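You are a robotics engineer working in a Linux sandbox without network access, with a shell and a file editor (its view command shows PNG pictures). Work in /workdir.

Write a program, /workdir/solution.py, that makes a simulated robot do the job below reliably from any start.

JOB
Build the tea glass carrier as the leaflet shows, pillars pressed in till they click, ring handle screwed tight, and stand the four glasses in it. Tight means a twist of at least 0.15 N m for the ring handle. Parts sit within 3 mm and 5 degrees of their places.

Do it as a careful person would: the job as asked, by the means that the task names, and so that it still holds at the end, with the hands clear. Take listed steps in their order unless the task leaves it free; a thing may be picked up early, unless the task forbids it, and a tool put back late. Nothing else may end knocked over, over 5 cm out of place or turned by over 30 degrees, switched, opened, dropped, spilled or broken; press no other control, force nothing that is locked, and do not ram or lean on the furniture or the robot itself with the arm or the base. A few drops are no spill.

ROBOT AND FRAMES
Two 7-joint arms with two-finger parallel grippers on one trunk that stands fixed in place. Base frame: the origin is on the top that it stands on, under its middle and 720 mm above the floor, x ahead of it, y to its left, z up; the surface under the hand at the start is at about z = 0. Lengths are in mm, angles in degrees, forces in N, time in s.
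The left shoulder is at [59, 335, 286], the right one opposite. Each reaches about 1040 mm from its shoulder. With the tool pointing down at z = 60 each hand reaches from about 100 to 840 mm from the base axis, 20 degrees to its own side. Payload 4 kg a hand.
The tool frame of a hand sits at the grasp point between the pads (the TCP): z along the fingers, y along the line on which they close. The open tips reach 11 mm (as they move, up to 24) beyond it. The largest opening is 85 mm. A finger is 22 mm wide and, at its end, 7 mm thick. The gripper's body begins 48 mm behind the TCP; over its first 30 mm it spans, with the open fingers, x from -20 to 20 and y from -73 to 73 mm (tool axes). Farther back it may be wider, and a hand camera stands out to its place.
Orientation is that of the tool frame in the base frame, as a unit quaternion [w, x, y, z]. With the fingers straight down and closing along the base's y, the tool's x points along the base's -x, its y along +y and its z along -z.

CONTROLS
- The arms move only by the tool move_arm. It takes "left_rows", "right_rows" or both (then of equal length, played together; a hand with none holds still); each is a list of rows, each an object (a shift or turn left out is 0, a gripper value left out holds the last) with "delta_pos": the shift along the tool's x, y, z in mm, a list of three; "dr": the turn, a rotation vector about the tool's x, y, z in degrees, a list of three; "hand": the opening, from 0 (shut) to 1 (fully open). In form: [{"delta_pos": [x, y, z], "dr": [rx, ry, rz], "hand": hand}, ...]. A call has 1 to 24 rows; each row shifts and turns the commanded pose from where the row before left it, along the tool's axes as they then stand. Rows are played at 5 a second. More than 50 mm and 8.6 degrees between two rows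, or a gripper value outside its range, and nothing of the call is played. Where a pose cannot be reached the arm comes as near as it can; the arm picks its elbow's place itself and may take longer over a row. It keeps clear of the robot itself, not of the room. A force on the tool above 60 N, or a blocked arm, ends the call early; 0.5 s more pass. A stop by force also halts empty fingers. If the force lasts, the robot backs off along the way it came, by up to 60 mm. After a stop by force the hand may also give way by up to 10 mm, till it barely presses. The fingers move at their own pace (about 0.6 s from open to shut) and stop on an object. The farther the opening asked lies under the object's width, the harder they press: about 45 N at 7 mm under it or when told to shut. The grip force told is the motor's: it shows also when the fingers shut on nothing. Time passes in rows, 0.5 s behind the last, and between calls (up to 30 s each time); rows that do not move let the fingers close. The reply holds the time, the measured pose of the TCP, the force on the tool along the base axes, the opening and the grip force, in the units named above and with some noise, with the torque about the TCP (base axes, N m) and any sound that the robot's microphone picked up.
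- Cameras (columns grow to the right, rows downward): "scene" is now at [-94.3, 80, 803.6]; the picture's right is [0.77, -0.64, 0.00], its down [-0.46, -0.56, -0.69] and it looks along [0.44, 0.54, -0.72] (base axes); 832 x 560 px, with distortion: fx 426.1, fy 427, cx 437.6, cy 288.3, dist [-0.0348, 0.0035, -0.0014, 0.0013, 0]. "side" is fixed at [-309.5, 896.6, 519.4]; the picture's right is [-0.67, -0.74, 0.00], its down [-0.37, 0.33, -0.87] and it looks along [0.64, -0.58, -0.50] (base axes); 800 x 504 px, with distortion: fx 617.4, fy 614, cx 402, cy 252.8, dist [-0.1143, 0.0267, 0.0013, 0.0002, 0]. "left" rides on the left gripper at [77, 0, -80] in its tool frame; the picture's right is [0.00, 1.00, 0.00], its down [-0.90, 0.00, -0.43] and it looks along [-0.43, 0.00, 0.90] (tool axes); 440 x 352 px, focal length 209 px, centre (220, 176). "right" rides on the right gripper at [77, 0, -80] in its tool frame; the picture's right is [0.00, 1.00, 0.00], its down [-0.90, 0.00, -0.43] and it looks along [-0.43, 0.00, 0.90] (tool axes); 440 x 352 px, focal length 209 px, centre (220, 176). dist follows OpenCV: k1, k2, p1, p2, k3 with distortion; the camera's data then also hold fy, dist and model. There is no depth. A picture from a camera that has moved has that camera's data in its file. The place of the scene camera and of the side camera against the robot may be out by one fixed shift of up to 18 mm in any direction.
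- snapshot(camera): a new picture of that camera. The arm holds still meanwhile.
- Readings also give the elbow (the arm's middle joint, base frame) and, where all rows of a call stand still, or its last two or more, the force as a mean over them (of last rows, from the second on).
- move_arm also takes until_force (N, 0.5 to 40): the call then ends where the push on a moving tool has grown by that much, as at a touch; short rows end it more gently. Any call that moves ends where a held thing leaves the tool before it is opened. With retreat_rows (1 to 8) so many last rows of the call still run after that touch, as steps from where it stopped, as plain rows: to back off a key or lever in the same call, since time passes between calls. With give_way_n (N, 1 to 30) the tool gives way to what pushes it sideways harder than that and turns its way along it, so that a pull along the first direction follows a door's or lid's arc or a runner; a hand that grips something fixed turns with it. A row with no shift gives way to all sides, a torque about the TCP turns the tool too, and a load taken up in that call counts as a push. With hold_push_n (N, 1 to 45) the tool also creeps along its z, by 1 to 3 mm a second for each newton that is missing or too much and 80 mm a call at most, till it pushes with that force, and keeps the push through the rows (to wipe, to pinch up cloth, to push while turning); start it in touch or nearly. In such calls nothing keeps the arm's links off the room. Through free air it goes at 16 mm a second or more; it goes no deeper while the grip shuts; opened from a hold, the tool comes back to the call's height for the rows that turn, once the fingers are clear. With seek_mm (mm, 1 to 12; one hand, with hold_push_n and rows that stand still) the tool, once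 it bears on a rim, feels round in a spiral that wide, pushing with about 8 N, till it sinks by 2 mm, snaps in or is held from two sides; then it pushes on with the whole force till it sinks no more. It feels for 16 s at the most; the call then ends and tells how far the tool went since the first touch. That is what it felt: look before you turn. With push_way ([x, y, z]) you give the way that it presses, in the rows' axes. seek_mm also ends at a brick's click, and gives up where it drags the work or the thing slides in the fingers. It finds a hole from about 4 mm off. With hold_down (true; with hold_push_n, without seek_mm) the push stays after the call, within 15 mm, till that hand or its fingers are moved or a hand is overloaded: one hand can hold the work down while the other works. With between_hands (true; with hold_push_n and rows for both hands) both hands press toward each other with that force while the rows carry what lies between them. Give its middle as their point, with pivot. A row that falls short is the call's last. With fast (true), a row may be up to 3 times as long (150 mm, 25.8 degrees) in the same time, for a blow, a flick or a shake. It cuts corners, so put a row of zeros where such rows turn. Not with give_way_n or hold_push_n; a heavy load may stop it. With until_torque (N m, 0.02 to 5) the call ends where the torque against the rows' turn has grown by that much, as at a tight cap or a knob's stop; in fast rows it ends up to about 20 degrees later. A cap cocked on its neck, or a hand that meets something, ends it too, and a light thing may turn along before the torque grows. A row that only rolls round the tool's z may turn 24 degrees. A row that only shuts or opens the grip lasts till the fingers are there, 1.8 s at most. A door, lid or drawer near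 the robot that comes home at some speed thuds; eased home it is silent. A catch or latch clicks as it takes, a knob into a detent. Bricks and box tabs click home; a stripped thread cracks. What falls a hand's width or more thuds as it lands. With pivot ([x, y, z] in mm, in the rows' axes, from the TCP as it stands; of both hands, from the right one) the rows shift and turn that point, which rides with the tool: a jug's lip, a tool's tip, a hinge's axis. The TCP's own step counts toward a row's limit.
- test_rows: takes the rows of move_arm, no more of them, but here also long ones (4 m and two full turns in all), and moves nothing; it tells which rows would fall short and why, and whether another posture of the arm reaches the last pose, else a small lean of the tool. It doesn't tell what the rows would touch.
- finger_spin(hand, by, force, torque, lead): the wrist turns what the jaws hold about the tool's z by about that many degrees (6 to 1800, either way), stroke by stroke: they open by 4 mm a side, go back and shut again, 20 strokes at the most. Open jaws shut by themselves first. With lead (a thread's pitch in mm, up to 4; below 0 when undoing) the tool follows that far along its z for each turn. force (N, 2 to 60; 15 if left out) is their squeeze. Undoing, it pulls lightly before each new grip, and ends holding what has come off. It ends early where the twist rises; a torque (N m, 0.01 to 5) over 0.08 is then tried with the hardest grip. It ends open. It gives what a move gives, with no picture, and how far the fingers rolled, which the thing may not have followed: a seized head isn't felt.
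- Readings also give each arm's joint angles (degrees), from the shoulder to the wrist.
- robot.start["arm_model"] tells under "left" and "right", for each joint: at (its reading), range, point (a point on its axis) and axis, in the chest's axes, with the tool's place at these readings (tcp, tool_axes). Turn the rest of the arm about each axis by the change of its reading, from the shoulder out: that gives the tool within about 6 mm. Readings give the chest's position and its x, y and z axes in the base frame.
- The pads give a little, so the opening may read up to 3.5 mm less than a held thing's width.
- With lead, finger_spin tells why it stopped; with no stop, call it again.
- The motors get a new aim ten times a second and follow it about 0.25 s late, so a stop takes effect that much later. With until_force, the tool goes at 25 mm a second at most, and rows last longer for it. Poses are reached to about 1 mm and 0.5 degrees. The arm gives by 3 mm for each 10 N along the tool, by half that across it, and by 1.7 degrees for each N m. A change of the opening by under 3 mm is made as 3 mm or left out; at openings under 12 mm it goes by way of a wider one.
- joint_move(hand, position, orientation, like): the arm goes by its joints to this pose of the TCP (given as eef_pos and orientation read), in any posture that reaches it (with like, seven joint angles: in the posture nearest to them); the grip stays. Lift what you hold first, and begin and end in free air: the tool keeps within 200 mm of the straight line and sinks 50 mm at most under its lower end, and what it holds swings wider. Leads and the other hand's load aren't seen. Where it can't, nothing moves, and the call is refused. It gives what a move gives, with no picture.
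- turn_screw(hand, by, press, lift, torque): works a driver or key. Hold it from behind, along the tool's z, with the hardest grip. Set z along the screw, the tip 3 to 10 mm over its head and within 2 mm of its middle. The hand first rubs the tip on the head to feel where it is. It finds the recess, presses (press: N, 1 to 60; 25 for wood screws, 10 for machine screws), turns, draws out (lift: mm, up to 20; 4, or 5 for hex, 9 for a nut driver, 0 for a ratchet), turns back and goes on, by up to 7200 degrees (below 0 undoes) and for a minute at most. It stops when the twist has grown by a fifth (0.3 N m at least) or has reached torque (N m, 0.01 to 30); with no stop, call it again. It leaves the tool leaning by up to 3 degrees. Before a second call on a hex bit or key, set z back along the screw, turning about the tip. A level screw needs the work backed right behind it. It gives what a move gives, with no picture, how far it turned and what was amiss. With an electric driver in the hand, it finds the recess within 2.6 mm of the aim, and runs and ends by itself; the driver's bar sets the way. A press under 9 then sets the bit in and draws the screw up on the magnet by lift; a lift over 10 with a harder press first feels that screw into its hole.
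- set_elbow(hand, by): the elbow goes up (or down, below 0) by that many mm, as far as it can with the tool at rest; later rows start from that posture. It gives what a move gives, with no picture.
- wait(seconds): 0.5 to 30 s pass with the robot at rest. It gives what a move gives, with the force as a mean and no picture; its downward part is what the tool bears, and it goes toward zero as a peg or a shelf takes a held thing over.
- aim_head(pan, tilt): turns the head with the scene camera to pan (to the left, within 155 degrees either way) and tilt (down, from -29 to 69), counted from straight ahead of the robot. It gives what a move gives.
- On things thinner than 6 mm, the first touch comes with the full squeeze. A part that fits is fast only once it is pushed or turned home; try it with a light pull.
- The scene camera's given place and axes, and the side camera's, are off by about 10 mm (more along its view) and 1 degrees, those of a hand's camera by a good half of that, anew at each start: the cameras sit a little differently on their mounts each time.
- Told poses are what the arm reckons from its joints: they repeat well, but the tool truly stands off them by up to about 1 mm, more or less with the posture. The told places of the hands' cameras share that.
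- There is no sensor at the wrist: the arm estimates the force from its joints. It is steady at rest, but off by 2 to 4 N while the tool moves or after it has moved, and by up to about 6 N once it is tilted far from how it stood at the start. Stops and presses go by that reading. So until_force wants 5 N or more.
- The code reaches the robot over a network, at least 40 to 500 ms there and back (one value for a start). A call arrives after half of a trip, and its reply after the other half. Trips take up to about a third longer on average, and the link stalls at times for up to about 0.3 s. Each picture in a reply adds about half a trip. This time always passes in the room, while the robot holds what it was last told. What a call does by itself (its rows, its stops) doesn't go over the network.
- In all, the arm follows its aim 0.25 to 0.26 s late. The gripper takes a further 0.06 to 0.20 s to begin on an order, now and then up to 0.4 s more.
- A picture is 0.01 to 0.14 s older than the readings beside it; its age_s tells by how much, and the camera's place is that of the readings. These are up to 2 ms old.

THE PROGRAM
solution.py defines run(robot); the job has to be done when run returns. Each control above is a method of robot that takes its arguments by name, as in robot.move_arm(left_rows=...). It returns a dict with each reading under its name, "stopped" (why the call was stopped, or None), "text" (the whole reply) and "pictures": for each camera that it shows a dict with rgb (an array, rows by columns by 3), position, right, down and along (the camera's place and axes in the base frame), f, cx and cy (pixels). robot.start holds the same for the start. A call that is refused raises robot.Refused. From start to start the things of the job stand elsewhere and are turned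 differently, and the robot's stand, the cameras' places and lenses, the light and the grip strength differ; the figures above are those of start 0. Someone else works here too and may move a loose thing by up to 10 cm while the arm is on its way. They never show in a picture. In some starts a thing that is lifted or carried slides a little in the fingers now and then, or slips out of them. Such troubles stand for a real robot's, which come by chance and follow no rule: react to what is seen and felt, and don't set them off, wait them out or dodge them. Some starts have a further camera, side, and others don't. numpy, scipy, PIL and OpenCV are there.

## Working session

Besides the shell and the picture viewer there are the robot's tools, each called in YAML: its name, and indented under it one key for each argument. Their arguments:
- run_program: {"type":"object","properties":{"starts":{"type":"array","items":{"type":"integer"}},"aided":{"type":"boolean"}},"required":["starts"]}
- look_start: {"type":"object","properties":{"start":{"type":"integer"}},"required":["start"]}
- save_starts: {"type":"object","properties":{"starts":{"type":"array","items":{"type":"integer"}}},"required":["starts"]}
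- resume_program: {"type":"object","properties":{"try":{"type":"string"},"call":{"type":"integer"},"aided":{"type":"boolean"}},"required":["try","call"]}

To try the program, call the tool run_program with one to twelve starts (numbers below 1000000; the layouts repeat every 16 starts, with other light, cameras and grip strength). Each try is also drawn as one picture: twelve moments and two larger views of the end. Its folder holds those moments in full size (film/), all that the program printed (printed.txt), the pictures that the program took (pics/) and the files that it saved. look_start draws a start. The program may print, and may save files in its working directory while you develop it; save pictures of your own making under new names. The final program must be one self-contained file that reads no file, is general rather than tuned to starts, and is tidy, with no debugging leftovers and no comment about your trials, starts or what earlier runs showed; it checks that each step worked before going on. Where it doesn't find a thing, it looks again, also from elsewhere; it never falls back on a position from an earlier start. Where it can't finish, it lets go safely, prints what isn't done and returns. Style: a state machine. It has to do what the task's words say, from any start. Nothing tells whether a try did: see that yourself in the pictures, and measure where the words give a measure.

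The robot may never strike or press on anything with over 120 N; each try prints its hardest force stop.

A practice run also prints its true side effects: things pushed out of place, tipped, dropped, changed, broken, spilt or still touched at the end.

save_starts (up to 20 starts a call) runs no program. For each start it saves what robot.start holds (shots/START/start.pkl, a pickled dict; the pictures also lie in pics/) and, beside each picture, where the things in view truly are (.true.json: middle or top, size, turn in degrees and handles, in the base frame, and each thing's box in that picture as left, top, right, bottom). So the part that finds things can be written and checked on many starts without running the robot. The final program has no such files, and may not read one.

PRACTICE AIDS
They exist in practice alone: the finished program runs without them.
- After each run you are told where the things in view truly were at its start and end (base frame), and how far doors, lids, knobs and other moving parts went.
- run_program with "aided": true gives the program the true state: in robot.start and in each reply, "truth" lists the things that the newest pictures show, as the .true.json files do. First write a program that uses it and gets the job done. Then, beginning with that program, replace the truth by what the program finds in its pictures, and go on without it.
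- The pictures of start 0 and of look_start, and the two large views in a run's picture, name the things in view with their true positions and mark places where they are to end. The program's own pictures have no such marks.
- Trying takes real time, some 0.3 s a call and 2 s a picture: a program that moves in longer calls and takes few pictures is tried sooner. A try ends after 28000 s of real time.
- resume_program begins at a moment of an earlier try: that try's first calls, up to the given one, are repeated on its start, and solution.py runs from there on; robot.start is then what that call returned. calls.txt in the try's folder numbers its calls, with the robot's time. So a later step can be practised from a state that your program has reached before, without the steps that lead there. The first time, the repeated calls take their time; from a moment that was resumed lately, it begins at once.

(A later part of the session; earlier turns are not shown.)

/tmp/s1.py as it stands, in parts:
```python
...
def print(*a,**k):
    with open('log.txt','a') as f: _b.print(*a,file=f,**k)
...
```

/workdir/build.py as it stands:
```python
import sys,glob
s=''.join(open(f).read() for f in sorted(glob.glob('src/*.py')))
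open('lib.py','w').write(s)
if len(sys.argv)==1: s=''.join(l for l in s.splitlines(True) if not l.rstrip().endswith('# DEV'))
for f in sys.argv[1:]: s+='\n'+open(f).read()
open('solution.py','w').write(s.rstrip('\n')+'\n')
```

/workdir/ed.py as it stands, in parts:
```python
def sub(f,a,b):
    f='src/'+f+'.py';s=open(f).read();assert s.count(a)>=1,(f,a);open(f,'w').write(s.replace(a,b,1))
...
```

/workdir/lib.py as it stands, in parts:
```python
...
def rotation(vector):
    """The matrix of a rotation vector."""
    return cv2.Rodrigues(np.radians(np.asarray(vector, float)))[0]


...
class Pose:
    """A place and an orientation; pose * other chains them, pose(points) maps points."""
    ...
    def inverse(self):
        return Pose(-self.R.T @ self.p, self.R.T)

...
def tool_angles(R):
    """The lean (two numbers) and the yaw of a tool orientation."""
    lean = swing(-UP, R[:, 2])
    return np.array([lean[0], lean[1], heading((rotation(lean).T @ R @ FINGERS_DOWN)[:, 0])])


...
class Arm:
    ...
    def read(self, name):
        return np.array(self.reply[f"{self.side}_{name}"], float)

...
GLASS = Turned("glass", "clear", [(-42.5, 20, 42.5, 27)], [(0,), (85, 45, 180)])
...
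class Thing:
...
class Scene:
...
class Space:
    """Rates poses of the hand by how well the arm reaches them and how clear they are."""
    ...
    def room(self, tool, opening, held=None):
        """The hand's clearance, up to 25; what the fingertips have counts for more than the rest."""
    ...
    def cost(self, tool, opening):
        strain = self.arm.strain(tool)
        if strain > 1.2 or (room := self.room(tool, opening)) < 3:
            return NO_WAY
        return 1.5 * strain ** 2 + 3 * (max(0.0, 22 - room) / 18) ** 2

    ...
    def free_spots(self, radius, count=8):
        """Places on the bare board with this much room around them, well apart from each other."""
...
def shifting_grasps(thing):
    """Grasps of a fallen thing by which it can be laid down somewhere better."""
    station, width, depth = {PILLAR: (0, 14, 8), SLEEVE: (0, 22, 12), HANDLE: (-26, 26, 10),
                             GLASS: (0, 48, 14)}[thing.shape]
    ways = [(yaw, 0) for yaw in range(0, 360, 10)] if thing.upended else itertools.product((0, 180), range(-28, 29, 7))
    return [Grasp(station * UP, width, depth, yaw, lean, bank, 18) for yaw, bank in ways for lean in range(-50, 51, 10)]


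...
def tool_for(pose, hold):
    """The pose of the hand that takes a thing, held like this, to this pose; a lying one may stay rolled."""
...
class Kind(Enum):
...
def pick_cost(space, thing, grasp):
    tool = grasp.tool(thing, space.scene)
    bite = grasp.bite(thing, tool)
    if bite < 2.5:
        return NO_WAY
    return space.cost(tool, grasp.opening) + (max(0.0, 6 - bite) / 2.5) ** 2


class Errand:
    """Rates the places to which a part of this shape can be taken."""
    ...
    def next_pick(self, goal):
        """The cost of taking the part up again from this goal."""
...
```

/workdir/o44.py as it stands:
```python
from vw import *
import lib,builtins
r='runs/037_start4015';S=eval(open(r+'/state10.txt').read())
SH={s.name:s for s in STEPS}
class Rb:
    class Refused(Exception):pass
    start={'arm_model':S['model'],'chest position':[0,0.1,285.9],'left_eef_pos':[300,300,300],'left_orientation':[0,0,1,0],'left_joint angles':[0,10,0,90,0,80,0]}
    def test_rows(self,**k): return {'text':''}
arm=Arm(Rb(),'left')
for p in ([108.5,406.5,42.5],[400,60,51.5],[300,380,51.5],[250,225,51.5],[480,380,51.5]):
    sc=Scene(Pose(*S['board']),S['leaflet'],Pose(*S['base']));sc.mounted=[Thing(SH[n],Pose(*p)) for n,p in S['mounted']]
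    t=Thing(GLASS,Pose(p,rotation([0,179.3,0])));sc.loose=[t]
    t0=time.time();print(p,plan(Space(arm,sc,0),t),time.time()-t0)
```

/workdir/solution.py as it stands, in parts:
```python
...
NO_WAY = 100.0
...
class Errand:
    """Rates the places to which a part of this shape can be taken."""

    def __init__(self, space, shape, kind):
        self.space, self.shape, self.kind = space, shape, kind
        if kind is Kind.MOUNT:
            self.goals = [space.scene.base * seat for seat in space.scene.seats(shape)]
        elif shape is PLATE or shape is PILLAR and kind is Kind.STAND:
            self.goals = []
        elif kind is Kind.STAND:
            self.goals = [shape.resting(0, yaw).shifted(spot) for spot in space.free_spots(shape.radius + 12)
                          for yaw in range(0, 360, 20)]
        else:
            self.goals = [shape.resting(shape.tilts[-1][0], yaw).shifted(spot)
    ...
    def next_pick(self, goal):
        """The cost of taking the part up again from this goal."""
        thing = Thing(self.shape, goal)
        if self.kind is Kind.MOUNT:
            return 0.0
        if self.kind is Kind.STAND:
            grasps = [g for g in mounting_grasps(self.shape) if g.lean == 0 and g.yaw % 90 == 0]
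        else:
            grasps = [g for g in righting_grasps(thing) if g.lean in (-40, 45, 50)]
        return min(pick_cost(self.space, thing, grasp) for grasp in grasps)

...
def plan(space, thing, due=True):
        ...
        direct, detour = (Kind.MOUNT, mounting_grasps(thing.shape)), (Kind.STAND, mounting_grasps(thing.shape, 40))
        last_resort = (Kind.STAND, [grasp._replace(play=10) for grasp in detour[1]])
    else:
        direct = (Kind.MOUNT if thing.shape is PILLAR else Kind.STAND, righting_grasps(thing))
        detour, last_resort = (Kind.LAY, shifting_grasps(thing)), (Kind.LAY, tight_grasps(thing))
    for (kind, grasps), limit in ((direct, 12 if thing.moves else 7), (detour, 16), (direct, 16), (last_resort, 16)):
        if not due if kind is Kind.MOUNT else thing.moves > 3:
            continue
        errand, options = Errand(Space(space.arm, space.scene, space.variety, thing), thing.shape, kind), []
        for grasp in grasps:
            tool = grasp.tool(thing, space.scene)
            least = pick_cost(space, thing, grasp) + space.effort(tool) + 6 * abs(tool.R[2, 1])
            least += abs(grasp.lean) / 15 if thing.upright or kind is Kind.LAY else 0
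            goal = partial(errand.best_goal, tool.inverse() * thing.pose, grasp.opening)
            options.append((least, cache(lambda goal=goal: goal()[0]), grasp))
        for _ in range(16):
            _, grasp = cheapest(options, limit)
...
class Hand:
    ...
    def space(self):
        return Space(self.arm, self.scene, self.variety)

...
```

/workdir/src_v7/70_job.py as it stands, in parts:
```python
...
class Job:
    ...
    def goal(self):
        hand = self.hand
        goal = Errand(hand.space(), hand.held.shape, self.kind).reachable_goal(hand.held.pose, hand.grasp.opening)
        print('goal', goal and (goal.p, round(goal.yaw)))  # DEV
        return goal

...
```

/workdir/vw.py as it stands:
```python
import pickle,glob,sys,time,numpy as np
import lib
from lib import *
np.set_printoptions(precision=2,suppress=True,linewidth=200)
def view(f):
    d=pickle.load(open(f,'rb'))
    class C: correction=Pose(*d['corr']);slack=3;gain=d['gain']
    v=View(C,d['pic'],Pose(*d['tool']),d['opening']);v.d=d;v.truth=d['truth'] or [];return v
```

```bash
cd /workdir && cat >> o44.py <<'E'
E
python3 - <<'E'
src=open('/workdir/o44.py').read().split('for p in')[0]
exec(src)
sc=Scene(Pose(*S['board']),S['leaflet'],Pose(*S['base']));sc.mounted=[Thing(SH[n],Pose(*p)) for n,p in S['mounted']]
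t=Thing(GLASS,Pose([300,380,51.5],rotation([0,179.3,0])));sc.loose=[t]
sp=Space(arm,sc,0,t);er=Errand(sp,GLASS,Kind.LAY)
print(len(er.goals),sp.free_spots(50.5))
for g in shifting_grasps(t):
    if g.yaw%90==0 and abs(g.lean)>=40:
        tool=g.tool(t,sc);hold=tool.inverse()*t.pose
        L=[(round(sp.cost(tool_for(q,hold),g.opening),1),round(sp.room(tool_for(q,hold),g.opening)),round(er.next_pick(q),1)) for q in er.goals]
        print(g.yaw,g.lean,round(pick_cost(sp,t,g),1),sorted(L)[:3],tool_angles(tool_for(er.goals[0],hold).R))
E
```

```text
84 [array([450.12,  59.28,   8.99]), array([390.37,  59.41,   8.99]), array([355.23, 388.49,   9.01]), array([414.98, 388.36,   9.01]), array([462.78, 388.25,   9.01]), array([295.48, 388.61,   9.  ]), array([235.73, 388.74,   9.  ])]
0 -50 100.0 [(np.float64(0.0), 25, 100.0), (0.1, 25, 100.0), (0.2, 25, 100.0)] [  0.  -45.7 180. ]
0 -40 100.0 [(np.float64(0.1), 23, 100.0), (np.float64(0.4), 17, 100.0), (0.4, 25, 100.0)] [  0.  -55.7 180. ]
0 40 2.2 [(100.0, -5, 0.0), (100.0, -5, 0.0), (100.0, -5, np.float64(0.0))] [  0.  -54.3   0. ]
0 50 2.7 [(np.float64(0.0), 21, 100.0), (np.float64(0.1), 19, 100.0), (np.float64(0.2), 18, 100.0)] [  0.  -44.3   0. ]
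90 -50 0.9 [(np.float64(0.0), 25, 100.0), (0.1, 25, 100.0), (0.2, 25, 100.0)] [  0.   -45.   179.09]
90 -40 0.0 [(np.float64(0.0), 24, 100.0), (np.float64(0.3), 19, 100.0), (0.4, 25, 100.0)] [  0.   -54.99 178.91]
90 40 100.0 [(100.0, -7, 0.0), (100.0, -7, 0.0), (100.0, -7, np.float64(0.0))] [  0.   -54.99   1.09]
90 50 100.0 [(np.float64(0.2), 17, 100.0), (np.float64(0.3), 16, 100.0), (np.float64(0.4), 17, 100.0)] [  0.   -45.     0.91]
180 -50 0.6 [(np.float64(0.0), 25, 100.0), (0.1, 25, 100.0), (0.2, 25, 100.0)] [  0.  -44.3 180. ]
180 -40 0.2 [(np.float64(0.1), 25, 100.0), (np.float64(0.2), 20, 100.0), (0.3, 25, 100.0)] [  0.  -54.3 180. ]
180 40 100.0 [(100.0, -8, 0.0), (100.0, -8, 0.0), (100.0, -8, np.float64(0.0))] [  0.  -55.7   0. ]
180 50 100.0 [(np.float64(0.4), 16, 100.0), (np.float64(0.6), 15, 100.0), (np.float64(0.7), 13, 100.0)] [  0.  -45.7   0. ]
270 -50 100.0 [(np.float64(0.0), 25, 100.0), (0.1, 25, 100.0), (0.2, 25, 100.0)] [   0.    -45.   -179.09]
270 -40 100.0 [(np.float64(0.1), 24, 100.0), (np.float64(0.3), 18, 100.0), (0.4, 25, 100.0)] [   0.    -54.99 -178.91]
270 40 0.0 [(100.0, -7, 0.0), (100.0, -7, 0.0), (100.0, -7, np.float64(0.0))] [  0.   -54.99  -1.09]
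270 50 1.0 [(np.float64(0.2), 17, 100.0), (np.float64(0.3), 17, 100.0), (np.float64(0.5), 15, 100.0)] [  0.   -45.    -0.91]
```

```bash
cd /workdir && python3 - <<'E'
from ed import *
sub('50_plan','''    """Rates the places to which a part of this shape can be taken."""

    def __init__(self, space, shape, kind):
        self.space, self.shape, self.kind = space, shape, kind
''','''    """Rates the places to which this thing can be taken."""

    def __init__(self, space, thing, kind):
        shape = thing.shape
        self.space, self.shape, self.kind = space, shape, kind
        self.detour = 6.0 if thing.upended else NO_WAY      # the cost of having to lay it down once more
''')
sub('50_plan','''        return min(pick_cost(self.space, thing, grasp) for grasp in grasps)''','''        return min(self.detour, *(pick_cost(self.space, thing, grasp) for grasp in grasps))''')
sub('50_plan','space.variety, thing), thing.shape, kind), []','space.variety, thing), thing, kind), []')
sub('70_job','Errand(hand.space(), hand.held.shape, self.kind)','Errand(hand.space(), self.target, self.kind)')
E
python3 build.py; awk 'length>120' solution.py; python3 o44.py; grep -n "self.target" src/70_job.py
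```

```text
STAND cost 100.0
LAY cost 11.28612733961991
[108.5, 406.5, 42.5] (Grasp(station=array([0., 0., 0.]), width=48, depth=14, yaw=260, lean=-40, bank=0, play=18), <Kind.LAY: 'lay it down where it can be stood up from'>) 2.462372303009033
STAND cost 100.0
LAY cost 11.124619981239293
[400, 60, 51.5] (Grasp(station=array([0., 0., 0.]), width=48, depth=14, yaw=40, lean=-40, bank=0, play=18), <Kind.LAY: 'lay it down where it can be stood up from'>) 20.869680643081665
STAND cost 100.0
LAY cost 11.00250253159686
[300, 380, 51.5] (Grasp(station=array([0., 0., 0.]), width=48, depth=14, yaw=100, lean=-40, bank=0, play=18), <Kind.LAY: 'lay it down where it can be stood up from'>) 14.66329050064087
STAND cost 100.0
LAY cost 11.069421390476336
[250, 225, 51.5] (Grasp(station=array([0., 0., 0.]), width=48, depth=14, yaw=80, lean=-40, bank=0, play=18), <Kind.LAY: 'lay it down where it can be stood up from'>) 13.244190692901611
STAND cost 100.0
LAY cost 12.134612165486786
[480, 380, 51.5] (Grasp(station=array([0., 0., 0.]), width=48, depth=14, yaw=170, lean=-30, bank=0, play=18), <Kind.LAY: 'lay it down where it can be stood up from'>) 16.65035915374756
19:        self.target = None              # the thing being worked on
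120:            self.target = part
159:        self.target = next((t for t in things[first:-1] if plan(self.hand.space(), t)), things[-1])
163:        hand, thing = self.hand, self.target
169:                self.target = other
179:        goal = Errand(hand.space(), self.target, self.kind).reachable_goal(hand.held.pose, hand.grasp.opening)
185:        thing = self.target
198:        self.target = Thing(shape, seat)
210:        tools = [Pose(scene.base(self.target.pose([0, 0, 22 + fingertip(6)])), tool_orientation(yaw))
231:        self.target.pose.R = spin((arm.pose * hand.held.pose).yaw - self.scene.base.yaw)
238:        hand, arm, scene, ring = self.hand, self.arm, self.scene, self.target
271:        scene, part = self.scene, self.target
293:        self.target = max(self.scene.glasses, key=lambda glass: norm(off_seat(glass)))
294:        return self.centre if norm(off_seat(self.target)) > WELL_CENTRED and self.nudges < 8 else self.finish
298:        scene, glass, error = self.scene, self.target, off_seat(self.target)
301:        self.target, self.kind = Thing(GLASS, scene.base * glass.pose), Kind.MOUNT
302:        self.hand.nudge(self.target, -scene.base.R @ error)
303:        self.target = Thing(GLASS, glass.pose.shifted(-error))
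```

```bash
cd /workdir && python3 build.py devlib.py t_resume.py
```

```text
(no output)
```

resume_program:
  try: "037_start4015"
  call: 666
  aided: true

```text
start 4015: the program ran to its end; ended at 1478 s after 452 calls; force stops 0; side effects: none; picture: runs/040_start4015/film.png
truly, at the start (base frame, mm): teal hole plate middle [249.0, 225.0, 22.0], turned -90.0 degrees; red sleeve middle [499.0, 113.0, 34.0], turned 28.0 degrees; tea glass middle [130.0, 406.0, 23.0], turned 108.0 degrees; tea glass middle [299.0, 380.0, 52.0], turned -90.0 degrees; tea glass middle [420.0, 386.0, 52.0], turned -36.0 degrees; tea glass middle [506.0, 340.0, 52.0], turned 0.0 degrees; brass pillar middle [217.0, 107.0, 41.0], turned -90.0 degrees; brass pillar middle [217.0, 52.0, 41.0], turned -90.0 degrees; brass pillar middle [272.0, 107.0, 41.0], turned -90.0 degrees; brass pillar middle [272.0, 52.0, 41.0], turned -90.0 degrees; ring handle middle [484.0, 20.0, 13.0], turned -171.0 degrees; mug middle [383.0, 575.0, 124.0], turned -128.0 degrees; tea cup middle [472.0, 581.0, 116.0], turned -97.0 degrees; mug middle [314.0, 582.0, 124.0], turned -114.0 degrees; serving tray middle [450.0, 650.0, 100.0], turned -90.0 degrees; tea cup middle [547.0, 574.0, 116.0], turned -92.0 degrees
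truly, at the end (base frame, mm): teal hole plate middle [433.0, 224.0, 74.0], turned -90.0 degrees; red sleeve middle [433.0, 225.0, 102.0], turned 45.0 degrees; tea glass middle [393.0, 265.0, 72.0], turned 106.0 degrees; tea glass middle [473.0, 265.0, 72.0], turned -105.0 degrees; tea glass middle [392.0, 184.0, 72.0], turned -66.0 degrees; tea glass middle [473.0, 184.0, 72.0], turned 45.0 degrees; brass pillar middle [433.0, 289.0, 49.0], turned -75.0 degrees; brass pillar middle [369.0, 225.0, 49.0], turned -45.0 degrees; brass pillar middle [433.0, 160.0, 49.0], turned -45.0 degrees; ring handle middle [433.0, 225.0, 157.0], turned -113.0 degrees; carrier base middle [433.0, 225.0, 73.0], turned -90.0 degrees; glass carrier leaflet middle [665.0, 225.0, 133.0], turned -90.0 degrees; pale parts board middle [344.0, 225.0, 11.0], turned -90.0 degrees; tea bag middle [382.0, -325.0, 4.0], turned 24.0 degrees; saucer middle [275.0, -270.0, 9.0], turned -90.0 degrees; milk jug middle [480.0, -200.0, 50.0], turned 60.0 degrees
```

```bash
cd /workdir && cat runs/040_start4015/log.txt | grep -a  "==\|Setback\|plan\|goal\|UNWIND\|HEARD\|built\|Not" | cut -c1-150 | head -60; rm -rf src_v8; cp -r src src_v8; python3 build.py devlib.py
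```

```text
== survey 856.9
== choose 952.1
== fetch 952.1
Setback: the hand finds no way to the glass.
== recover 992.8
== survey 1005.1
== choose 1056.5
== fetch 1056.5
Setback: the hand finds no way to the glass.
== recover 1104.4
== survey 1116.0
UNWIND [-142.9  -46.   -72.1  127.9  -19.3   78.9 -153.9]
== choose 1222.7
== fetch 1222.7
plan LAY Grasp(station=array([0., 0., 0.]), width=48, depth=14, yaw=120, lean=-50, bank=0, play=18)
== put_down 1295.1
goal (array([356.66,  71.21,  32.61]), 60)
== fetch 1312.3
plan LAY Grasp(station=array([0., 0., 0.]), width=48, depth=14, yaw=0, lean=0, bank=0, play=18)
== put_down 1346.2
goal (array([356.66,  71.21,  32.61]), -150)
== fetch 1360.4
plan STAND Grasp(station=array([ 0.,  0., 14.]), width=50, depth=14, yaw=0, lean=35, bank=0, play=26)
== put_down 1386.3
goal (array([404.23,  59.58,  51.48]), 60)
== fetch 1401.1
plan MOUNT Grasp(station=array([ 0.,  0., 32.]), width=54, depth=12, yaw=45, lean=-10, bank=0, play=26)
== mount 1417.2
goal (array([393.54, 264.22,  71.48]), -90)
== check 1445.4
== choose 1455.4
== inspect 1455.4
== finish 1474.9
The carrier is built and the four glasses stand in it.
```

run_program:
  starts: [5008,5018,5023,5024,5034,5039,5040,5050,5055,5011,5012,5019]
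  aided: true

```text
start 5008: the program ran to its end; ended at 1240 s after 880 calls; force stops 0; side effects: none; picture: runs/041_start5008/film.png
truly, at the start (base frame, mm): teal hole plate middle [249.0, 425.0, 22.0], turned -90.0 degrees; red sleeve middle [504.0, 252.0, 34.0], turned 98.0 degrees; tea glass middle [107.0, 595.0, 23.0], turned 92.0 degrees; tea glass middle [309.0, 605.0, 52.0], turned 90.0 degrees; tea glass middle [384.0, 580.0, 52.0], turned -90.0 degrees; tea glass middle [551.0, 562.0, 44.0], turned -165.0 degrees; brass pillar middle [217.0, 307.0, 41.0], turned -90.0 degrees; brass pillar middle [217.0, 252.0, 41.0], turned -90.0 degrees; brass pillar middle [272.0, 307.0, 41.0], turned -90.0 degrees; brass pillar middle [272.0, 252.0, 41.0], turned -90.0 degrees; ring handle middle [397.0, 287.0, 18.0], turned -47.0 degrees; mug middle [383.0, 775.0, 124.0], turned -128.0 degrees; tea cup middle [473.0, 781.0, 116.0], turned -97.0 degrees; mug middle [314.0, 782.0, 124.0], turned -114.0 degrees; tea cup middle [547.0, 773.0, 116.0], turned -92.0 degrees; serving tray middle [450.0, 850.0, 100.0], turned -90.0 degrees
truly, at the end (base frame, mm): teal hole plate middle [436.0, 423.0, 74.0], turned -104.0 degrees; red sleeve middle [436.0, 423.0, 102.0], turned 116.0 degrees; tea glass middle [387.0, 394.0, 72.0], turned -90.0 degrees; tea glass middle [406.0, 473.0, 72.0], turned 97.0 degrees; tea glass middle [464.0, 375.0, 72.0], turned -117.0 degrees; tea glass middle [484.0, 453.0, 72.0], turned 172.0 degrees; brass pillar middle [373.0, 439.0, 49.0], turned 28.0 degrees; brass pillar middle [451.0, 486.0, 49.0], turned -44.0 degrees; brass pillar middle [497.0, 408.0, 49.0], turned -74.0 degrees; brass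 pillar middle [420.0, 361.0, 49.0], turned -74.0 degrees; ring handle middle [435.0, 423.0, 157.0], turned -121.0 degrees; carrier base middle [435.0, 423.0, 73.0], turned -104.0 degrees; mug middle [383.0, 775.0, 124.0], turned -128.0 degrees; glass carrier leaflet middle [665.0, 425.0, 133.0], turned -90.0 degrees; tea cup middle [473.0, 781.0, 116.0], turned -97.0 degrees; tea cup middle [547.0, 773.0, 116.0], turned -92.0 degrees

start 5018: the program ran to its end; ended at 1039 s after 755 calls; force stops 0; side effects: none; picture: runs/041_start5018/film.png
truly, at the start (base frame, mm): teal hole plate middle [249.0, 225.0, 22.0], turned -90.0 degrees; red sleeve middle [500.0, 86.0, 34.0], turned -162.0 degrees; tea glass middle [125.0, 426.0, 23.0], turned 79.0 degrees; tea glass middle [299.0, 380.0, 52.0], turned -90.0 degrees; tea glass middle [403.0, 367.0, 52.0], turned -70.0 degrees; tea glass middle [480.0, 350.0, 52.0], turned 83.0 degrees; brass pillar middle [217.0, 107.0, 41.0], turned -90.0 degrees; brass pillar middle [217.0, 52.0, 41.0], turned -90.0 degrees; brass pillar middle [272.0, 107.0, 41.0], turned -90.0 degrees; brass pillar middle [272.0, 52.0, 41.0], turned -90.0 degrees; ring handle middle [401.0, 61.0, 18.0], turned 77.0 degrees; mug middle [383.0, 575.0, 124.0], turned -128.0 degrees; mug middle [314.0, 582.0, 124.0], turned -114.0 degrees; tea cup middle [473.0, 581.0, 116.0], turned -97.0 degrees; serving tray middle [450.0, 650.0, 100.0], turned -90.0 degrees; tea cup middle [547.0, 573.0, 116.0], turned -92.0 degrees
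truly, at the end (base frame, mm): teal hole plate middle [434.0, 224.0, 74.0], turned -86.0 degrees; red sleeve middle [434.0, 223.0, 102.0], turned -143.0 degrees; tea glass middle [397.0, 180.0, 72.0], turned 114.0 degrees; tea glass middle [391.0, 261.0, 72.0], turned -72.0 degrees; tea glass middle [470.0, 267.0, 72.0], turned -142.0 degrees; tea glass middle [477.0, 187.0, 72.0], turned -34.0 degrees; brass pillar middle [429.0, 287.0, 49.0], turned -41.0 degrees; brass pillar middle [369.0, 219.0, 49.0], turned -42.0 degrees; brass pillar middle [497.0, 228.0, 49.0], turned -87.0 degrees; brass pillar middle [438.0, 160.0, 49.0], turned -42.0 degrees; ring handle middle [433.0, 223.0, 157.0], turned -144.0 degrees; carrier base middle [433.0, 223.0, 73.0], turned -86.0 degrees; glass carrier leaflet middle [662.0, 220.0, 133.0], turned -90.0 degrees; pale parts board middle [345.0, 224.0, 11.0], turned -90.0 degrees; tea bag middle [382.0, -325.0, 4.0], turned 24.0 degrees; saucer middle [275.0, -270.0, 9.0], turned -90.0 degrees

start 5023: the program ran to its end; ended at 970 s after 769 calls; force stops 0; side effects: none; picture: runs/041_start5023/film.png
truly, at the start (base frame, mm): teal hole plate middle [249.0, 225.0, 22.0], turned -90.0 degrees; red sleeve middle [499.0, 113.0, 34.0], turned 28.0 degrees; tea glass middle [130.0, 406.0, 23.0], turned 108.0 degrees; tea glass middle [299.0, 380.0, 52.0], turned -90.0 degrees; tea glass middle [420.0, 386.0, 52.0], turned -36.0 degrees; tea glass middle [506.0, 340.0, 52.0], turned 0.0 degrees; brass pillar middle [217.0, 107.0, 41.0], turned -90.0 degrees; brass pillar middle [217.0, 52.0, 41.0], turned -90.0 degrees; brass pillar middle [272.0, 107.0, 41.0], turned -90.0 degrees; brass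 pillar middle [272.0, 52.0, 41.0], turned -90.0 degrees; ring handle middle [484.0, 20.0, 13.0], turned -171.0 degrees; mug middle [383.0, 575.0, 124.0], turned -128.0 degrees; tea cup middle [472.0, 581.0, 116.0], turned -97.0 degrees; mug middle [314.0, 582.0, 124.0], turned -114.0 degrees; milk jug middle [480.0, -200.0, 50.0], turned 60.0 degrees; teapot lid middle [651.0, -213.0, 110.0], turned 70.0 degrees
truly, at the end (base frame, mm): teal hole plate middle [428.0, 225.0, 74.0], turned -91.0 degrees; red sleeve middle [429.0, 225.0, 102.0], turned 45.0 degrees; tea glass middle [388.0, 186.0, 72.0], turned 136.0 degrees; tea glass middle [470.0, 264.0, 72.0], turned -113.0 degrees; tea glass middle [388.0, 265.0, 72.0], turned -52.0 degrees; tea glass middle [468.0, 185.0, 72.0], turned -61.0 degrees; brass pillar middle [493.0, 224.0, 49.0], turned -61.0 degrees; brass pillar middle [365.0, 226.0, 49.0], turned -91.0 degrees; brass pillar middle [428.0, 161.0, 49.0], turned -61.0 degrees; brass pillar middle [430.0, 289.0, 49.0], turned -76.0 degrees; ring handle middle [429.0, 225.0, 157.0], turned 67.0 degrees; carrier base middle [429.0, 225.0, 73.0], turned -91.0 degrees; pale parts board middle [342.0, 225.0, 11.0], turned -90.0 degrees; glass carrier leaflet middle [665.0, 225.0, 133.0], turned -90.0 degrees; tea bag middle [382.0, -325.0, 4.0], turned 24.0 degrees; saucer middle [275.0, -270.0, 9.0], turned -90.0 degrees

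start 5024: the program ran to its end; ended at 1149 s after 812 calls; force stops 0; side effects: none; picture: runs/041_start5024/film.png
truly, at the start (base frame, mm): teal hole plate middle [249.0, 425.0, 22.0], turned -90.0 degrees; red sleeve middle [504.0, 252.0, 34.0], turned 98.0 degrees; tea glass middle [107.0, 595.0, 23.0], turned 92.0 degrees; tea glass middle [309.0, 605.0, 52.0], turned 90.0 degrees; tea glass middle [384.0, 580.0, 52.0], turned -90.0 degrees; tea glass middle [551.0, 562.0, 44.0], turned -165.0 degrees; brass pillar middle [217.0, 307.0, 41.0], turned -90.0 degrees; brass pillar middle [217.0, 252.0, 41.0], turned -90.0 degrees; brass pillar middle [272.0, 307.0, 41.0], turned -90.0 degrees; brass pillar middle [272.0, 252.0, 41.0], turned -90.0 degrees; ring handle middle [397.0, 287.0, 18.0], turned -47.0 degrees; carrier base middle [429.0, 425.0, 73.0], turned -90.0 degrees; glass carrier leaflet middle [665.0, 425.0, 133.0], turned -90.0 degrees; pale parts board middle [342.0, 425.0, 11.0], turned -90.0 degrees; milk jug middle [480.0, 0.0, 50.0], turned 60.0 degrees; mug middle [383.0, 775.0, 124.0], turned -128.0 degrees
truly, at the end (base frame, mm): teal hole plate middle [434.0, 422.0, 74.0], turned -86.0 degrees; red sleeve middle [434.0, 422.0, 102.0], turned 132.0 degrees; tea glass middle [471.0, 465.0, 72.0], turned 79.0 degrees; tea glass middle [391.0, 460.0, 72.0], turned 34.0 degrees; tea glass middle [476.0, 386.0, 72.0], turned -100.0 degrees; tea glass middle [396.0, 380.0, 72.0], turned 88.0 degrees; brass pillar middle [497.0, 426.0, 49.0], turned -56.0 degrees; brass pillar middle [429.0, 486.0, 49.0], turned -26.0 degrees; brass pillar middle [437.0, 358.0, 49.0], turned -116.0 degrees; brass pillar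 middle [369.0, 418.0, 49.0], turned 63.0 degrees; ring handle middle [433.0, 422.0, 157.0], turned -109.0 degrees; carrier base middle [433.0, 422.0, 73.0], turned -86.0 degrees; mug middle [383.0, 775.0, 124.0], turned -128.0 degrees; glass carrier leaflet middle [665.0, 425.0, 133.0], turned -90.0 degrees; tea cup middle [473.0, 781.0, 116.0], turned -97.0 degrees; pale parts board middle [344.0, 425.0, 11.0], turned -90.0 degrees

start 5034: the program ran to its end; ended at 1309 s after 896 calls; force stops 0; side effects: none; picture: runs/041_start5034/film.png
truly, at the start (base frame, mm): teal hole plate middle [249.0, 225.0, 22.0], turned -90.0 degrees; red sleeve middle [500.0, 86.0, 34.0], turned -162.0 degrees; tea glass middle [125.0, 426.0, 23.0], turned 79.0 degrees; tea glass middle [299.0, 380.0, 52.0], turned -90.0 degrees; tea glass middle [403.0, 367.0, 52.0], turned -70.0 degrees; tea glass middle [480.0, 350.0, 52.0], turned 83.0 degrees; brass pillar middle [217.0, 107.0, 41.0], turned -90.0 degrees; brass pillar middle [217.0, 52.0, 41.0], turned -90.0 degrees; brass pillar middle [272.0, 107.0, 41.0], turned -90.0 degrees; brass pillar middle [272.0, 52.0, 41.0], turned -90.0 degrees; ring handle middle [401.0, 61.0, 18.0], turned 77.0 degrees; mug middle [383.0, 575.0, 124.0], turned -128.0 degrees; tea cup middle [473.0, 581.0, 116.0], turned -97.0 degrees; mug middle [314.0, 582.0, 124.0], turned -114.0 degrees; serving tray middle [450.0, 650.0, 100.0], turned -90.0 degrees; mixture packet middle [483.0, 720.0, 108.0], turned 178.0 degrees
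truly, at the end (base frame, mm): teal hole plate middle [427.0, 225.0, 74.0], turned -88.0 degrees; red sleeve middle [427.0, 226.0, 102.0], turned -136.0 degrees; tea glass middle [469.0, 186.0, 72.0], turned -138.0 degrees; tea glass middle [389.0, 183.0, 72.0], turned -137.0 degrees; tea glass middle [386.0, 263.0, 72.0], turned -83.0 degrees; tea glass middle [466.0, 267.0, 72.0], turned -6.0 degrees; brass pillar middle [426.0, 289.0, 49.0], turned -47.0 degrees; brass pillar middle [492.0, 227.0, 49.0], turned -42.0 degrees; brass pillar middle [430.0, 161.0, 49.0], turned -57.0 degrees; brass pillar middle [364.0, 223.0, 49.0], turned -87.0 degrees; ring handle middle [428.0, 225.0, 157.0], turned -121.0 degrees; carrier base middle [428.0, 225.0, 73.0], turned -88.0 degrees; pale parts board middle [342.0, 225.0, 11.0], turned -90.0 degrees; glass carrier leaflet middle [662.0, 220.0, 133.0], turned -90.0 degrees; tea bag middle [382.0, -325.0, 4.0], turned 24.0 degrees; saucer middle [275.0, -270.0, 9.0], turned -90.0 degrees

start 5039: the program ran to its end; ended at 1047 s after 768 calls; force stops 0; side effects: none; picture: runs/041_start5039/film.png
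truly, at the start (base frame, mm): teal hole plate middle [249.0, 225.0, 22.0], turned -90.0 degrees; red sleeve middle [499.0, 113.0, 34.0], turned 28.0 degrees; tea glass middle [130.0, 406.0, 23.0], turned 108.0 degrees; tea glass middle [299.0, 380.0, 52.0], turned -90.0 degrees; tea glass middle [420.0, 386.0, 52.0], turned -36.0 degrees; tea glass middle [506.0, 340.0, 52.0], turned 0.0 degrees; brass pillar middle [217.0, 107.0, 41.0], turned -90.0 degrees; brass pillar middle [217.0, 52.0, 41.0], turned -90.0 degrees; brass pillar middle [272.0, 107.0, 41.0], turned -90.0 degrees; brass pillar middle [272.0, 52.0, 41.0], turned -90.0 degrees; ring handle middle [484.0, 20.0, 13.0], turned -171.0 degrees; mug middle [383.0, 575.0, 124.0], turned -128.0 degrees; tea cup middle [472.0, 581.0, 116.0], turned -97.0 degrees; mug middle [314.0, 582.0, 124.0], turned -114.0 degrees; serving tray middle [450.0, 650.0, 100.0], turned -90.0 degrees; tea cup middle [547.0, 574.0, 116.0], turned -92.0 degrees
truly, at the end (base frame, mm): teal hole plate middle [434.0, 223.0, 74.0], turned -88.0 degrees; red sleeve middle [434.0, 223.0, 102.0], turned 48.0 degrees; tea glass middle [391.0, 262.0, 72.0], turned 49.0 degrees; tea glass middle [472.0, 264.0, 72.0], turned -133.0 degrees; tea glass middle [475.0, 184.0, 72.0], turned -109.0 degrees; tea glass middle [395.0, 183.0, 72.0], turned -149.0 degrees; brass pillar middle [497.0, 225.0, 49.0], turned -58.0 degrees; brass pillar middle [431.0, 287.0, 49.0], turned -73.0 degrees; brass pillar middle [436.0, 159.0, 49.0], turned -58.0 degrees; brass pillar middle [369.0, 221.0, 49.0], turned -88.0 degrees; ring handle middle [433.0, 223.0, 157.0], turned -126.0 degrees; carrier base middle [433.0, 223.0, 73.0], turned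 -88.0 degrees; pale parts board middle [344.0, 224.0, 11.0], turned -90.0 degrees; tea bag middle [382.0, -325.0, 4.0], turned 24.0 degrees; saucer middle [275.0, -270.0, 9.0], turned -90.0 degrees; milk jug middle [480.0, -200.0, 50.0], turned 60.0 degrees

start 5040: the program ran to its end; ended at 1250 s after 948 calls; force stops 0; side effects: none; picture: runs/041_start5040/film.png
truly, at the start (base frame, mm): teal hole plate middle [249.0, 425.0, 22.0], turned -90.0 degrees; red sleeve middle [504.0, 252.0, 34.0], turned 98.0 degrees; tea glass middle [107.0, 595.0, 23.0], turned 92.0 degrees; tea glass middle [309.0, 605.0, 52.0], turned 90.0 degrees; tea glass middle [384.0, 580.0, 52.0], turned -90.0 degrees; tea glass middle [551.0, 562.0, 44.0], turned -165.0 degrees; brass pillar middle [217.0, 307.0, 41.0], turned -90.0 degrees; brass pillar middle [217.0, 252.0, 41.0], turned -90.0 degrees; brass pillar middle [272.0, 307.0, 41.0], turned -90.0 degrees; brass pillar middle [272.0, 252.0, 41.0], turned -90.0 degrees; ring handle middle [397.0, 287.0, 18.0], turned -47.0 degrees; milk jug middle [480.0, 0.0, 50.0], turned 60.0 degrees; sugar bowl lid middle [550.0, 125.0, 76.0], turned -90.0 degrees; teaspoon middle [380.0, 90.0, 7.0], turned 93.0 degrees; teaspoon middle [420.0, 90.0, 7.0], turned 86.0 degrees; saucer middle [275.0, 95.0, 9.0], turned -90.0 degrees
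truly, at the end (base frame, mm): teal hole plate middle [433.0, 425.0, 74.0], turned -91.0 degrees; red sleeve middle [432.0, 426.0, 102.0], turned 128.0 degrees; tea glass middle [107.0, 595.0, 23.0], turned 92.0 degrees; tea glass middle [311.0, 605.0, 52.0], turned 90.0 degrees; tea glass middle [386.0, 580.0, 52.0], turned -90.0 degrees; tea glass middle [551.0, 562.0, 44.0], turned -165.0 degrees; brass pillar middle [432.0, 361.0, 49.0], turned -121.0 degrees; brass pillar middle [433.0, 489.0, 49.0], turned -29.0 degrees; brass pillar middle [496.0, 425.0, 49.0], turned -76.0 degrees; brass pillar middle [368.0, 426.0, 49.0], turned 4.0 degrees; ring handle middle [432.0, 425.0, 157.0], turned 137.0 degrees; carrier base middle [432.0, 425.0, 73.0], turned -90.0 degrees; glass carrier leaflet middle [665.0, 425.0, 133.0], turned -90.0 degrees; pale parts board middle [345.0, 425.0, 11.0], turned -90.0 degrees; mug middle [383.0, 775.0, 124.0], turned -128.0 degrees; sugar bowl lid middle [550.0, 125.0, 76.0], turned -90.0 degrees

start 5050: the program ran to its end; ended at 1432 s after 841 calls; force stops 0; side effects: none; picture: runs/041_start5050/film.png
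truly, at the start (base frame, mm): teal hole plate middle [249.0, 225.0, 22.0], turned -90.0 degrees; red sleeve middle [500.0, 86.0, 34.0], turned -162.0 degrees; tea glass middle [125.0, 426.0, 23.0], turned 79.0 degrees; tea glass middle [299.0, 380.0, 52.0], turned -90.0 degrees; tea glass middle [403.0, 367.0, 52.0], turned -70.0 degrees; tea glass middle [480.0, 350.0, 52.0], turned 83.0 degrees; brass pillar middle [217.0, 107.0, 41.0], turned -90.0 degrees; brass pillar middle [217.0, 52.0, 41.0], turned -90.0 degrees; brass pillar middle [272.0, 107.0, 41.0], turned -90.0 degrees; brass pillar middle [272.0, 52.0, 41.0], turned -90.0 degrees; ring handle middle [401.0, 61.0, 18.0], turned 77.0 degrees; mug middle [383.0, 575.0, 124.0], turned -128.0 degrees; tea cup middle [473.0, 581.0, 116.0], turned -97.0 degrees; tea cup middle [547.0, 573.0, 116.0], turned -92.0 degrees; mug middle [314.0, 582.0, 124.0], turned -114.0 degrees; serving tray middle [450.0, 650.0, 100.0], turned -90.0 degrees
truly, at the end (base frame, mm): teal hole plate middle [429.0, 224.0, 74.0], turned -89.0 degrees; red sleeve middle [430.0, 225.0, 102.0], turned -144.0 degrees; tea glass middle [470.0, 264.0, 72.0], turned -63.0 degrees; tea glass middle [391.0, 183.0, 72.0], turned 166.0 degrees; tea glass middle [388.0, 264.0, 72.0], turned -84.0 degrees; tea glass middle [471.0, 185.0, 72.0], turned 84.0 degrees; brass pillar middle [366.0, 223.0, 49.0], turned -74.0 degrees; brass pillar middle [428.0, 288.0, 49.0], turned 137.0 degrees; brass pillar middle [494.0, 226.0, 49.0], turned -88.0 degrees; brass pillar middle [432.0, 160.0, 49.0], turned -44.0 degrees; ring handle middle [430.0, 224.0, 157.0], turned -120.0 degrees; carrier base middle [430.0, 224.0, 73.0], turned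 -88.0 degrees; glass carrier leaflet middle [662.0, 220.0, 133.0], turned -90.0 degrees; pale parts board middle [343.0, 224.0, 11.0], turned -90.0 degrees; tea bag middle [382.0, -325.0, 4.0], turned 24.0 degrees; saucer middle [275.0, -270.0, 9.0], turned -90.0 degrees

start 5055: the program ran to its end; ended at 890 s after 711 calls; force stops 0; side effects: none; picture: runs/041_start5055/film.png
truly, at the start (base frame, mm): teal hole plate middle [249.0, 225.0, 22.0], turned -90.0 degrees; red sleeve middle [499.0, 113.0, 34.0], turned 28.0 degrees; tea glass middle [130.0, 406.0, 23.0], turned 108.0 degrees; tea glass middle [299.0, 380.0, 52.0], turned -90.0 degrees; tea glass middle [420.0, 386.0, 52.0], turned -36.0 degrees; tea glass middle [506.0, 340.0, 52.0], turned 0.0 degrees; brass pillar middle [217.0, 107.0, 41.0], turned -90.0 degrees; brass pillar middle [217.0, 52.0, 41.0], turned -90.0 degrees; brass pillar middle [272.0, 107.0, 41.0], turned -90.0 degrees; brass pillar middle [272.0, 52.0, 41.0], turned -90.0 degrees; ring handle middle [484.0, 20.0, 13.0], turned -171.0 degrees; tea cup middle [472.0, 581.0, 116.0], turned -97.0 degrees; mug middle [383.0, 575.0, 124.0], turned -128.0 degrees; tea cup middle [547.0, 574.0, 116.0], turned -92.0 degrees; mug middle [314.0, 582.0, 124.0], turned -114.0 degrees; serving tray middle [450.0, 650.0, 100.0], turned -90.0 degrees
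truly, at the end (base frame, mm): teal hole plate middle [429.0, 225.0, 74.0], turned -90.0 degrees; red sleeve middle [430.0, 224.0, 102.0], turned 47.0 degrees; tea glass middle [389.0, 265.0, 72.0], turned 31.0 degrees; tea glass middle [469.0, 265.0, 72.0], turned -91.0 degrees; tea glass middle [389.0, 185.0, 72.0], turned -66.0 degrees; tea glass middle [470.0, 185.0, 72.0], turned 45.0 degrees; brass pillar middle [429.0, 161.0, 49.0], turned -59.0 degrees; brass pillar middle [430.0, 289.0, 49.0], turned -75.0 degrees; brass pillar middle [365.0, 225.0, 49.0], turned -90.0 degrees; brass pillar middle [493.0, 225.0, 49.0], turned -45.0 degrees; ring handle middle [429.0, 225.0, 157.0], turned 67.0 degrees; carrier base middle [429.0, 225.0, 73.0], turned -90.0 degrees; pale parts board middle [343.0, 225.0, 11.0], turned -90.0 degrees; glass carrier leaflet middle [665.0, 225.0, 133.0], turned -90.0 degrees; tea bag middle [382.0, -325.0, 4.0], turned 24.0 degrees; saucer middle [275.0, -270.0, 9.0], turned -90.0 degrees

start 5011: the program ran to its end; ended at 992 s after 750 calls; force stops 0; side effects: none; picture: runs/041_start5011/film.png
truly, at the start (base frame, mm): teal hole plate middle [249.0, 175.0, 22.0], turned -90.0 degrees; red sleeve middle [537.0, 20.0, 11.0], turned -89.0 degrees; tea glass middle [206.0, 338.0, 52.0], turned -95.0 degrees; tea glass middle [299.0, 330.0, 52.0], turned -90.0 degrees; tea glass middle [429.0, 292.0, 52.0], turned -175.0 degrees; tea glass middle [546.0, 319.0, 43.0], turned 79.0 degrees; brass pillar middle [217.0, 57.0, 41.0], turned -90.0 degrees; brass pillar middle [217.0, 2.0, 41.0], turned -90.0 degrees; brass pillar middle [272.0, 57.0, 41.0], turned -90.0 degrees; brass pillar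 middle [272.0, 2.0, 41.0], turned -90.0 degrees; ring handle middle [411.0, 0.0, 18.0], turned 146.0 degrees; tea cup middle [473.0, 531.0, 116.0], turned -97.0 degrees; mug middle [383.0, 525.0, 124.0], turned -128.0 degrees; tea cup middle [547.0, 523.0, 116.0], turned -92.0 degrees; serving tray middle [450.0, 600.0, 100.0], turned -90.0 degrees; peanut packet middle [550.0, 660.0, 128.0], turned -91.0 degrees
truly, at the end (base frame, mm): teal hole plate middle [428.0, 174.0, 74.0], turned -87.0 degrees; red sleeve middle [428.0, 174.0, 102.0], turned 65.0 degrees; tea glass middle [471.0, 136.0, 72.0], turned -122.0 degrees; tea glass middle [391.0, 133.0, 72.0], turned -118.0 degrees; tea glass middle [468.0, 216.0, 72.0], turned 173.0 degrees; tea glass middle [386.0, 212.0, 72.0], turned 169.0 degrees; brass pillar middle [365.0, 171.0, 49.0], turned -73.0 degrees; brass pillar middle [426.0, 238.0, 49.0], turned -42.0 degrees; brass pillar middle [493.0, 177.0, 49.0], turned -88.0 degrees; brass pillar middle [431.0, 110.0, 49.0], turned -43.0 degrees; ring handle middle [429.0, 174.0, 157.0], turned -149.0 degrees; carrier base middle [429.0, 174.0, 73.0], turned -88.0 degrees; pale parts board middle [343.0, 175.0, 11.0], turned -90.0 degrees; milk jug middle [480.0, -250.0, 50.0], turned 60.0 degrees; saucer middle [275.0, -320.0, 9.0], turned -90.0 degrees; glass carrier leaflet middle [662.0, 173.0, 133.0], turned -90.0 degrees

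start 5012: the program ran to its end; ended at 847 s after 687 calls; force stops 0; side effects: none; picture: runs/041_start5012/film.png
truly, at the start (base frame, mm): teal hole plate middle [249.0, 225.0, 22.0], turned -90.0 degrees; red sleeve middle [373.0, 64.0, 34.0], turned -109.0 degrees; tea glass middle [193.0, 396.0, 52.0], turned 175.0 degrees; tea glass middle [299.0, 380.0, 52.0], turned -90.0 degrees; tea glass middle [401.0, 363.0, 52.0], turned 48.0 degrees; tea glass middle [549.0, 370.0, 43.0], turned -139.0 degrees; brass pillar middle [217.0, 107.0, 41.0], turned -90.0 degrees; brass pillar middle [217.0, 52.0, 41.0], turned -90.0 degrees; brass pillar middle [272.0, 107.0, 41.0], turned -90.0 degrees; brass pillar middle [272.0, 52.0, 41.0], turned -90.0 degrees; ring handle middle [490.0, 56.0, 18.0], turned -35.0 degrees; mug middle [383.0, 575.0, 124.0], turned -128.0 degrees; mug middle [314.0, 582.0, 124.0], turned -114.0 degrees; tea cup middle [473.0, 581.0, 116.0], turned -97.0 degrees; tea cup middle [547.0, 573.0, 116.0], turned -92.0 degrees; serving tray middle [450.0, 650.0, 100.0], turned -90.0 degrees
truly, at the end (base frame, mm): teal hole plate middle [433.0, 223.0, 74.0], turned -84.0 degrees; red sleeve middle [433.0, 223.0, 102.0], turned -73.0 degrees; tea glass middle [476.0, 188.0, 72.0], turned 121.0 degrees; tea glass middle [469.0, 267.0, 72.0], turned -129.0 degrees; tea glass middle [389.0, 259.0, 72.0], turned 98.0 degrees; tea glass middle [396.0, 179.0, 72.0], turned 53.0 degrees; brass pillar middle [369.0, 217.0, 49.0], turned -9.0 degrees; brass pillar middle [439.0, 159.0, 49.0], turned -70.0 degrees; brass pillar middle [426.0, 287.0, 49.0], turned -10.0 degrees; brass pillar middle [496.0, 229.0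, 49.0], turned -39.0 degrees; ring handle middle [433.0, 223.0, 157.0], turned -129.0 degrees; carrier base middle [433.0, 223.0, 73.0], turned -85.0 degrees; glass carrier leaflet middle [665.0, 225.0, 133.0], turned -90.0 degrees; pale parts board middle [344.0, 224.0, 11.0], turned -90.0 degrees; tea bag middle [382.0, -325.0, 4.0], turned 24.0 degrees; saucer middle [275.0, -270.0, 9.0], turned -90.0 degrees

start 5019: the program ran to its end; ended at 947 s after 731 calls; force stops 0; side effects: none; picture: runs/041_start5019/film.png
truly, at the start (base frame, mm): teal hole plate middle [199.0, 175.0, 22.0], turned -90.0 degrees; red sleeve middle [371.0, 57.0, 34.0], turned -5.0 degrees; tea glass middle [164.0, 330.0, 52.0], turned -90.0 degrees; tea glass middle [249.0, 330.0, 52.0], turned -90.0 degrees; tea glass middle [341.0, 356.0, 52.0], turned 85.0 degrees; tea glass middle [500.0, 345.0, 43.0], turned -17.0 degrees; brass pillar middle [167.0, 57.0, 41.0], turned -90.0 degrees; brass pillar middle [167.0, 2.0, 41.0], turned -90.0 degrees; brass pillar middle [222.0, 57.0, 41.0], turned -90.0 degrees; brass pillar middle [222.0, 2.0, 41.0], turned -90.0 degrees; ring handle middle [454.0, -10.0, 18.0], turned 34.0 degrees; tea cup middle [423.0, 531.0, 116.0], turned -97.0 degrees; tea cup middle [497.0, 523.0, 116.0], turned -92.0 degrees; mug middle [333.0, 525.0, 124.0], turned -128.0 degrees; peanut packet middle [500.0, 660.0, 128.0], turned -91.0 degrees; zip bag middle [496.0, 661.0, 112.0]
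truly, at the end (base frame, mm): teal hole plate middle [377.0, 175.0, 74.0], turned -87.0 degrees; red sleeve middle [377.0, 174.0, 102.0], turned 12.0 degrees; tea glass middle [339.0, 132.0, 72.0], turned 153.0 degrees; tea glass middle [419.0, 138.0, 72.0], turned -117.0 degrees; tea glass middle [416.0, 217.0, 72.0], turned 133.0 degrees; tea glass middle [335.0, 212.0, 72.0], turned 66.0 degrees; brass pillar middle [374.0, 239.0, 49.0], turned -12.0 degrees; brass pillar middle [441.0, 178.0, 49.0], turned -57.0 degrees; brass pillar middle [381.0, 111.0, 49.0], turned -57.0 degrees; brass pillar middle [314.0, 171.0, 49.0], turned -87.0 degrees; ring handle middle [377.0, 175.0, 157.0], turned -147.0 degrees; carrier base middle [377.0, 175.0, 73.0], turned -87.0 degrees; pale parts board middle [293.0, 175.0, 11.0], turned -90.0 degrees; milk jug middle [430.0, -250.0, 50.0], turned 60.0 degrees; tea bag middle [332.0, -375.0, 4.0], turned 24.0 degrees; glass carrier leaflet middle [615.0, 175.0, 133.0], turned -90.0 degrees
```

```bash
cd /workdir; grep -a -E "Setback|HEARD|UNWIND|Not done|is built|BUG" runs/041*/log.txt | cut -c1-200
```

```text
runs/041_start5008/log.txt:Setback: the glass is not where it was.
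runs/041_start5008/log.txt:UNWIND [-129.3   40.1    7.2  121.7  -39.1   62.1  169. ]
runs/041_start5008/log.txt:UNWIND [ 28.  -47.9 147.9 135.4 -24.3  25.5 144.8]
runs/041_start5008/log.txt:The carrier is built and the four glasses stand in it.
runs/041_start5011/log.txt:UNWIND [ 128.6   26.9   25.8  133.1   36.4   40.2 -106. ]
runs/041_start5011/log.txt:The carrier is built and the four glasses stand in it.
runs/041_start5012/log.txt:The carrier is built and the four glasses stand in it.
runs/041_start5018/log.txt:UNWIND [  93.1  -36.1  156.7  142.    18.9   34.1 -114.8]
runs/041_start5018/log.txt:The carrier is built and the four glasses stand in it.
runs/041_start5019/log.txt:UNWIND [-146.6   18.9  -94.7  131.2  -10.3   61.7  115.6]
runs/041_start5019/log.txt:The carrier is built and the four glasses stand in it.
runs/041_start5023/log.txt:Setback: the glass is not where it was.
runs/041_start5023/log.txt:The carrier is built and the four glasses stand in it.
runs/041_start5024/log.txt:Setback: the glass is not where it was.
runs/041_start5024/log.txt:UNWIND [118.6 -41.  151.9  80.5  -9.2  86.   98. ]
runs/041_start5024/log.txt:UNWIND [-139.    44.7  -19.6  134.2  -44.    30.9  161.6]
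runs/041_start5024/log.txt:The carrier is built and the four glasses stand in it.
runs/041_start5034/log.txt:Setback: the move was stopped (stopped in row 5 (left hand): the held thing left the tool; the commanded pose is now the measured one).
runs/041_start5034/log.txt:UNWIND [ 45.1 -19.  126.5 124.7  -5.8  73.4 112.1]
runs/041_start5034/log.txt:UNWIND [135.5 -40.  118.7  91.2  24.4  93.1  98.5]
runs/041_start5034/log.txt:UNWIND [-137.9   37.6  -66.4  134.4   21.8   51.5  173.5]
runs/041_start5034/log.txt:UNWIND [ 81.5 -36.7 158.1 142.3  10.8  32.6 -97. ]
runs/041_start5034/log.txt:UNWIND [124.4 -22.8 129.  131.6  25.7  46.6 -14.2]
runs/041_start5034/log.txt:The carrier is built and the four glasses stand in it.
runs/041_start5039/log.txt:UNWIND [-136.8   34.4  -66.5  137.6   19.2   48.5  173.7]
runs/041_start5039/log.txt:The carrier is built and the four glasses stand in it.
runs/041_start5040/log.txt:Setback: the move was stopped (stopped in row 4 (left hand): the held thing left the tool; the commanded pose is now the measured one).
runs/041_start5040/log.txt:Setback: the move was stopped (stopped in row 5 (left hand): the held thing left the tool; the commanded pose is now the measured one).
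runs/041_start5040/log.txt:Setback: the rows must be a list of 1 to 24 entries.
runs/041_start5040/log.txt:Setback: the rows must be a list of 1 to 24 entries.
runs/041_start5040/log.txt:Setback: the rows must be a list of 1 to 24 entries.
runs/041_start5040/log.txt:Setback: the rows must be a list of 1 to 24 entries.
runs/041_start5040/log.txt:Setback: the rows must be a list of 1 to 24 entries.
runs/041_start5040/log.txt:Setback: the rows must be a list of 1 to 24 entries.
runs/041_start5040/log.txt:Setback: the rows must be a list of 1 to 24 entries.
runs/041_start5040/log.txt:Setback: the rows must be a list of 1 to 24 entries.
runs/041_start5040/log.txt:Setback: the rows must be a list of 1 to 24 entries.
runs/041_start5040/log.txt:Not done: 1 x ring handle, 4 x glass.
runs/041_start5050/log.txt:Setback: the glass is not where it was.
runs/041_start5050/log.txt:UNWIND [ 125.9   15.1   77.   133.7   33.7   39.  -136.4]
runs/041_start5050/log.txt:UNWIND [-136.3   35.8  -64.8  134.3   19.8   51.1  175.3]
runs/041_start5050/log.txt:The carrier is built and the four glasses stand in it.
runs/041_start5055/log.txt:The carrier is built and the four glasses stand in it.
```

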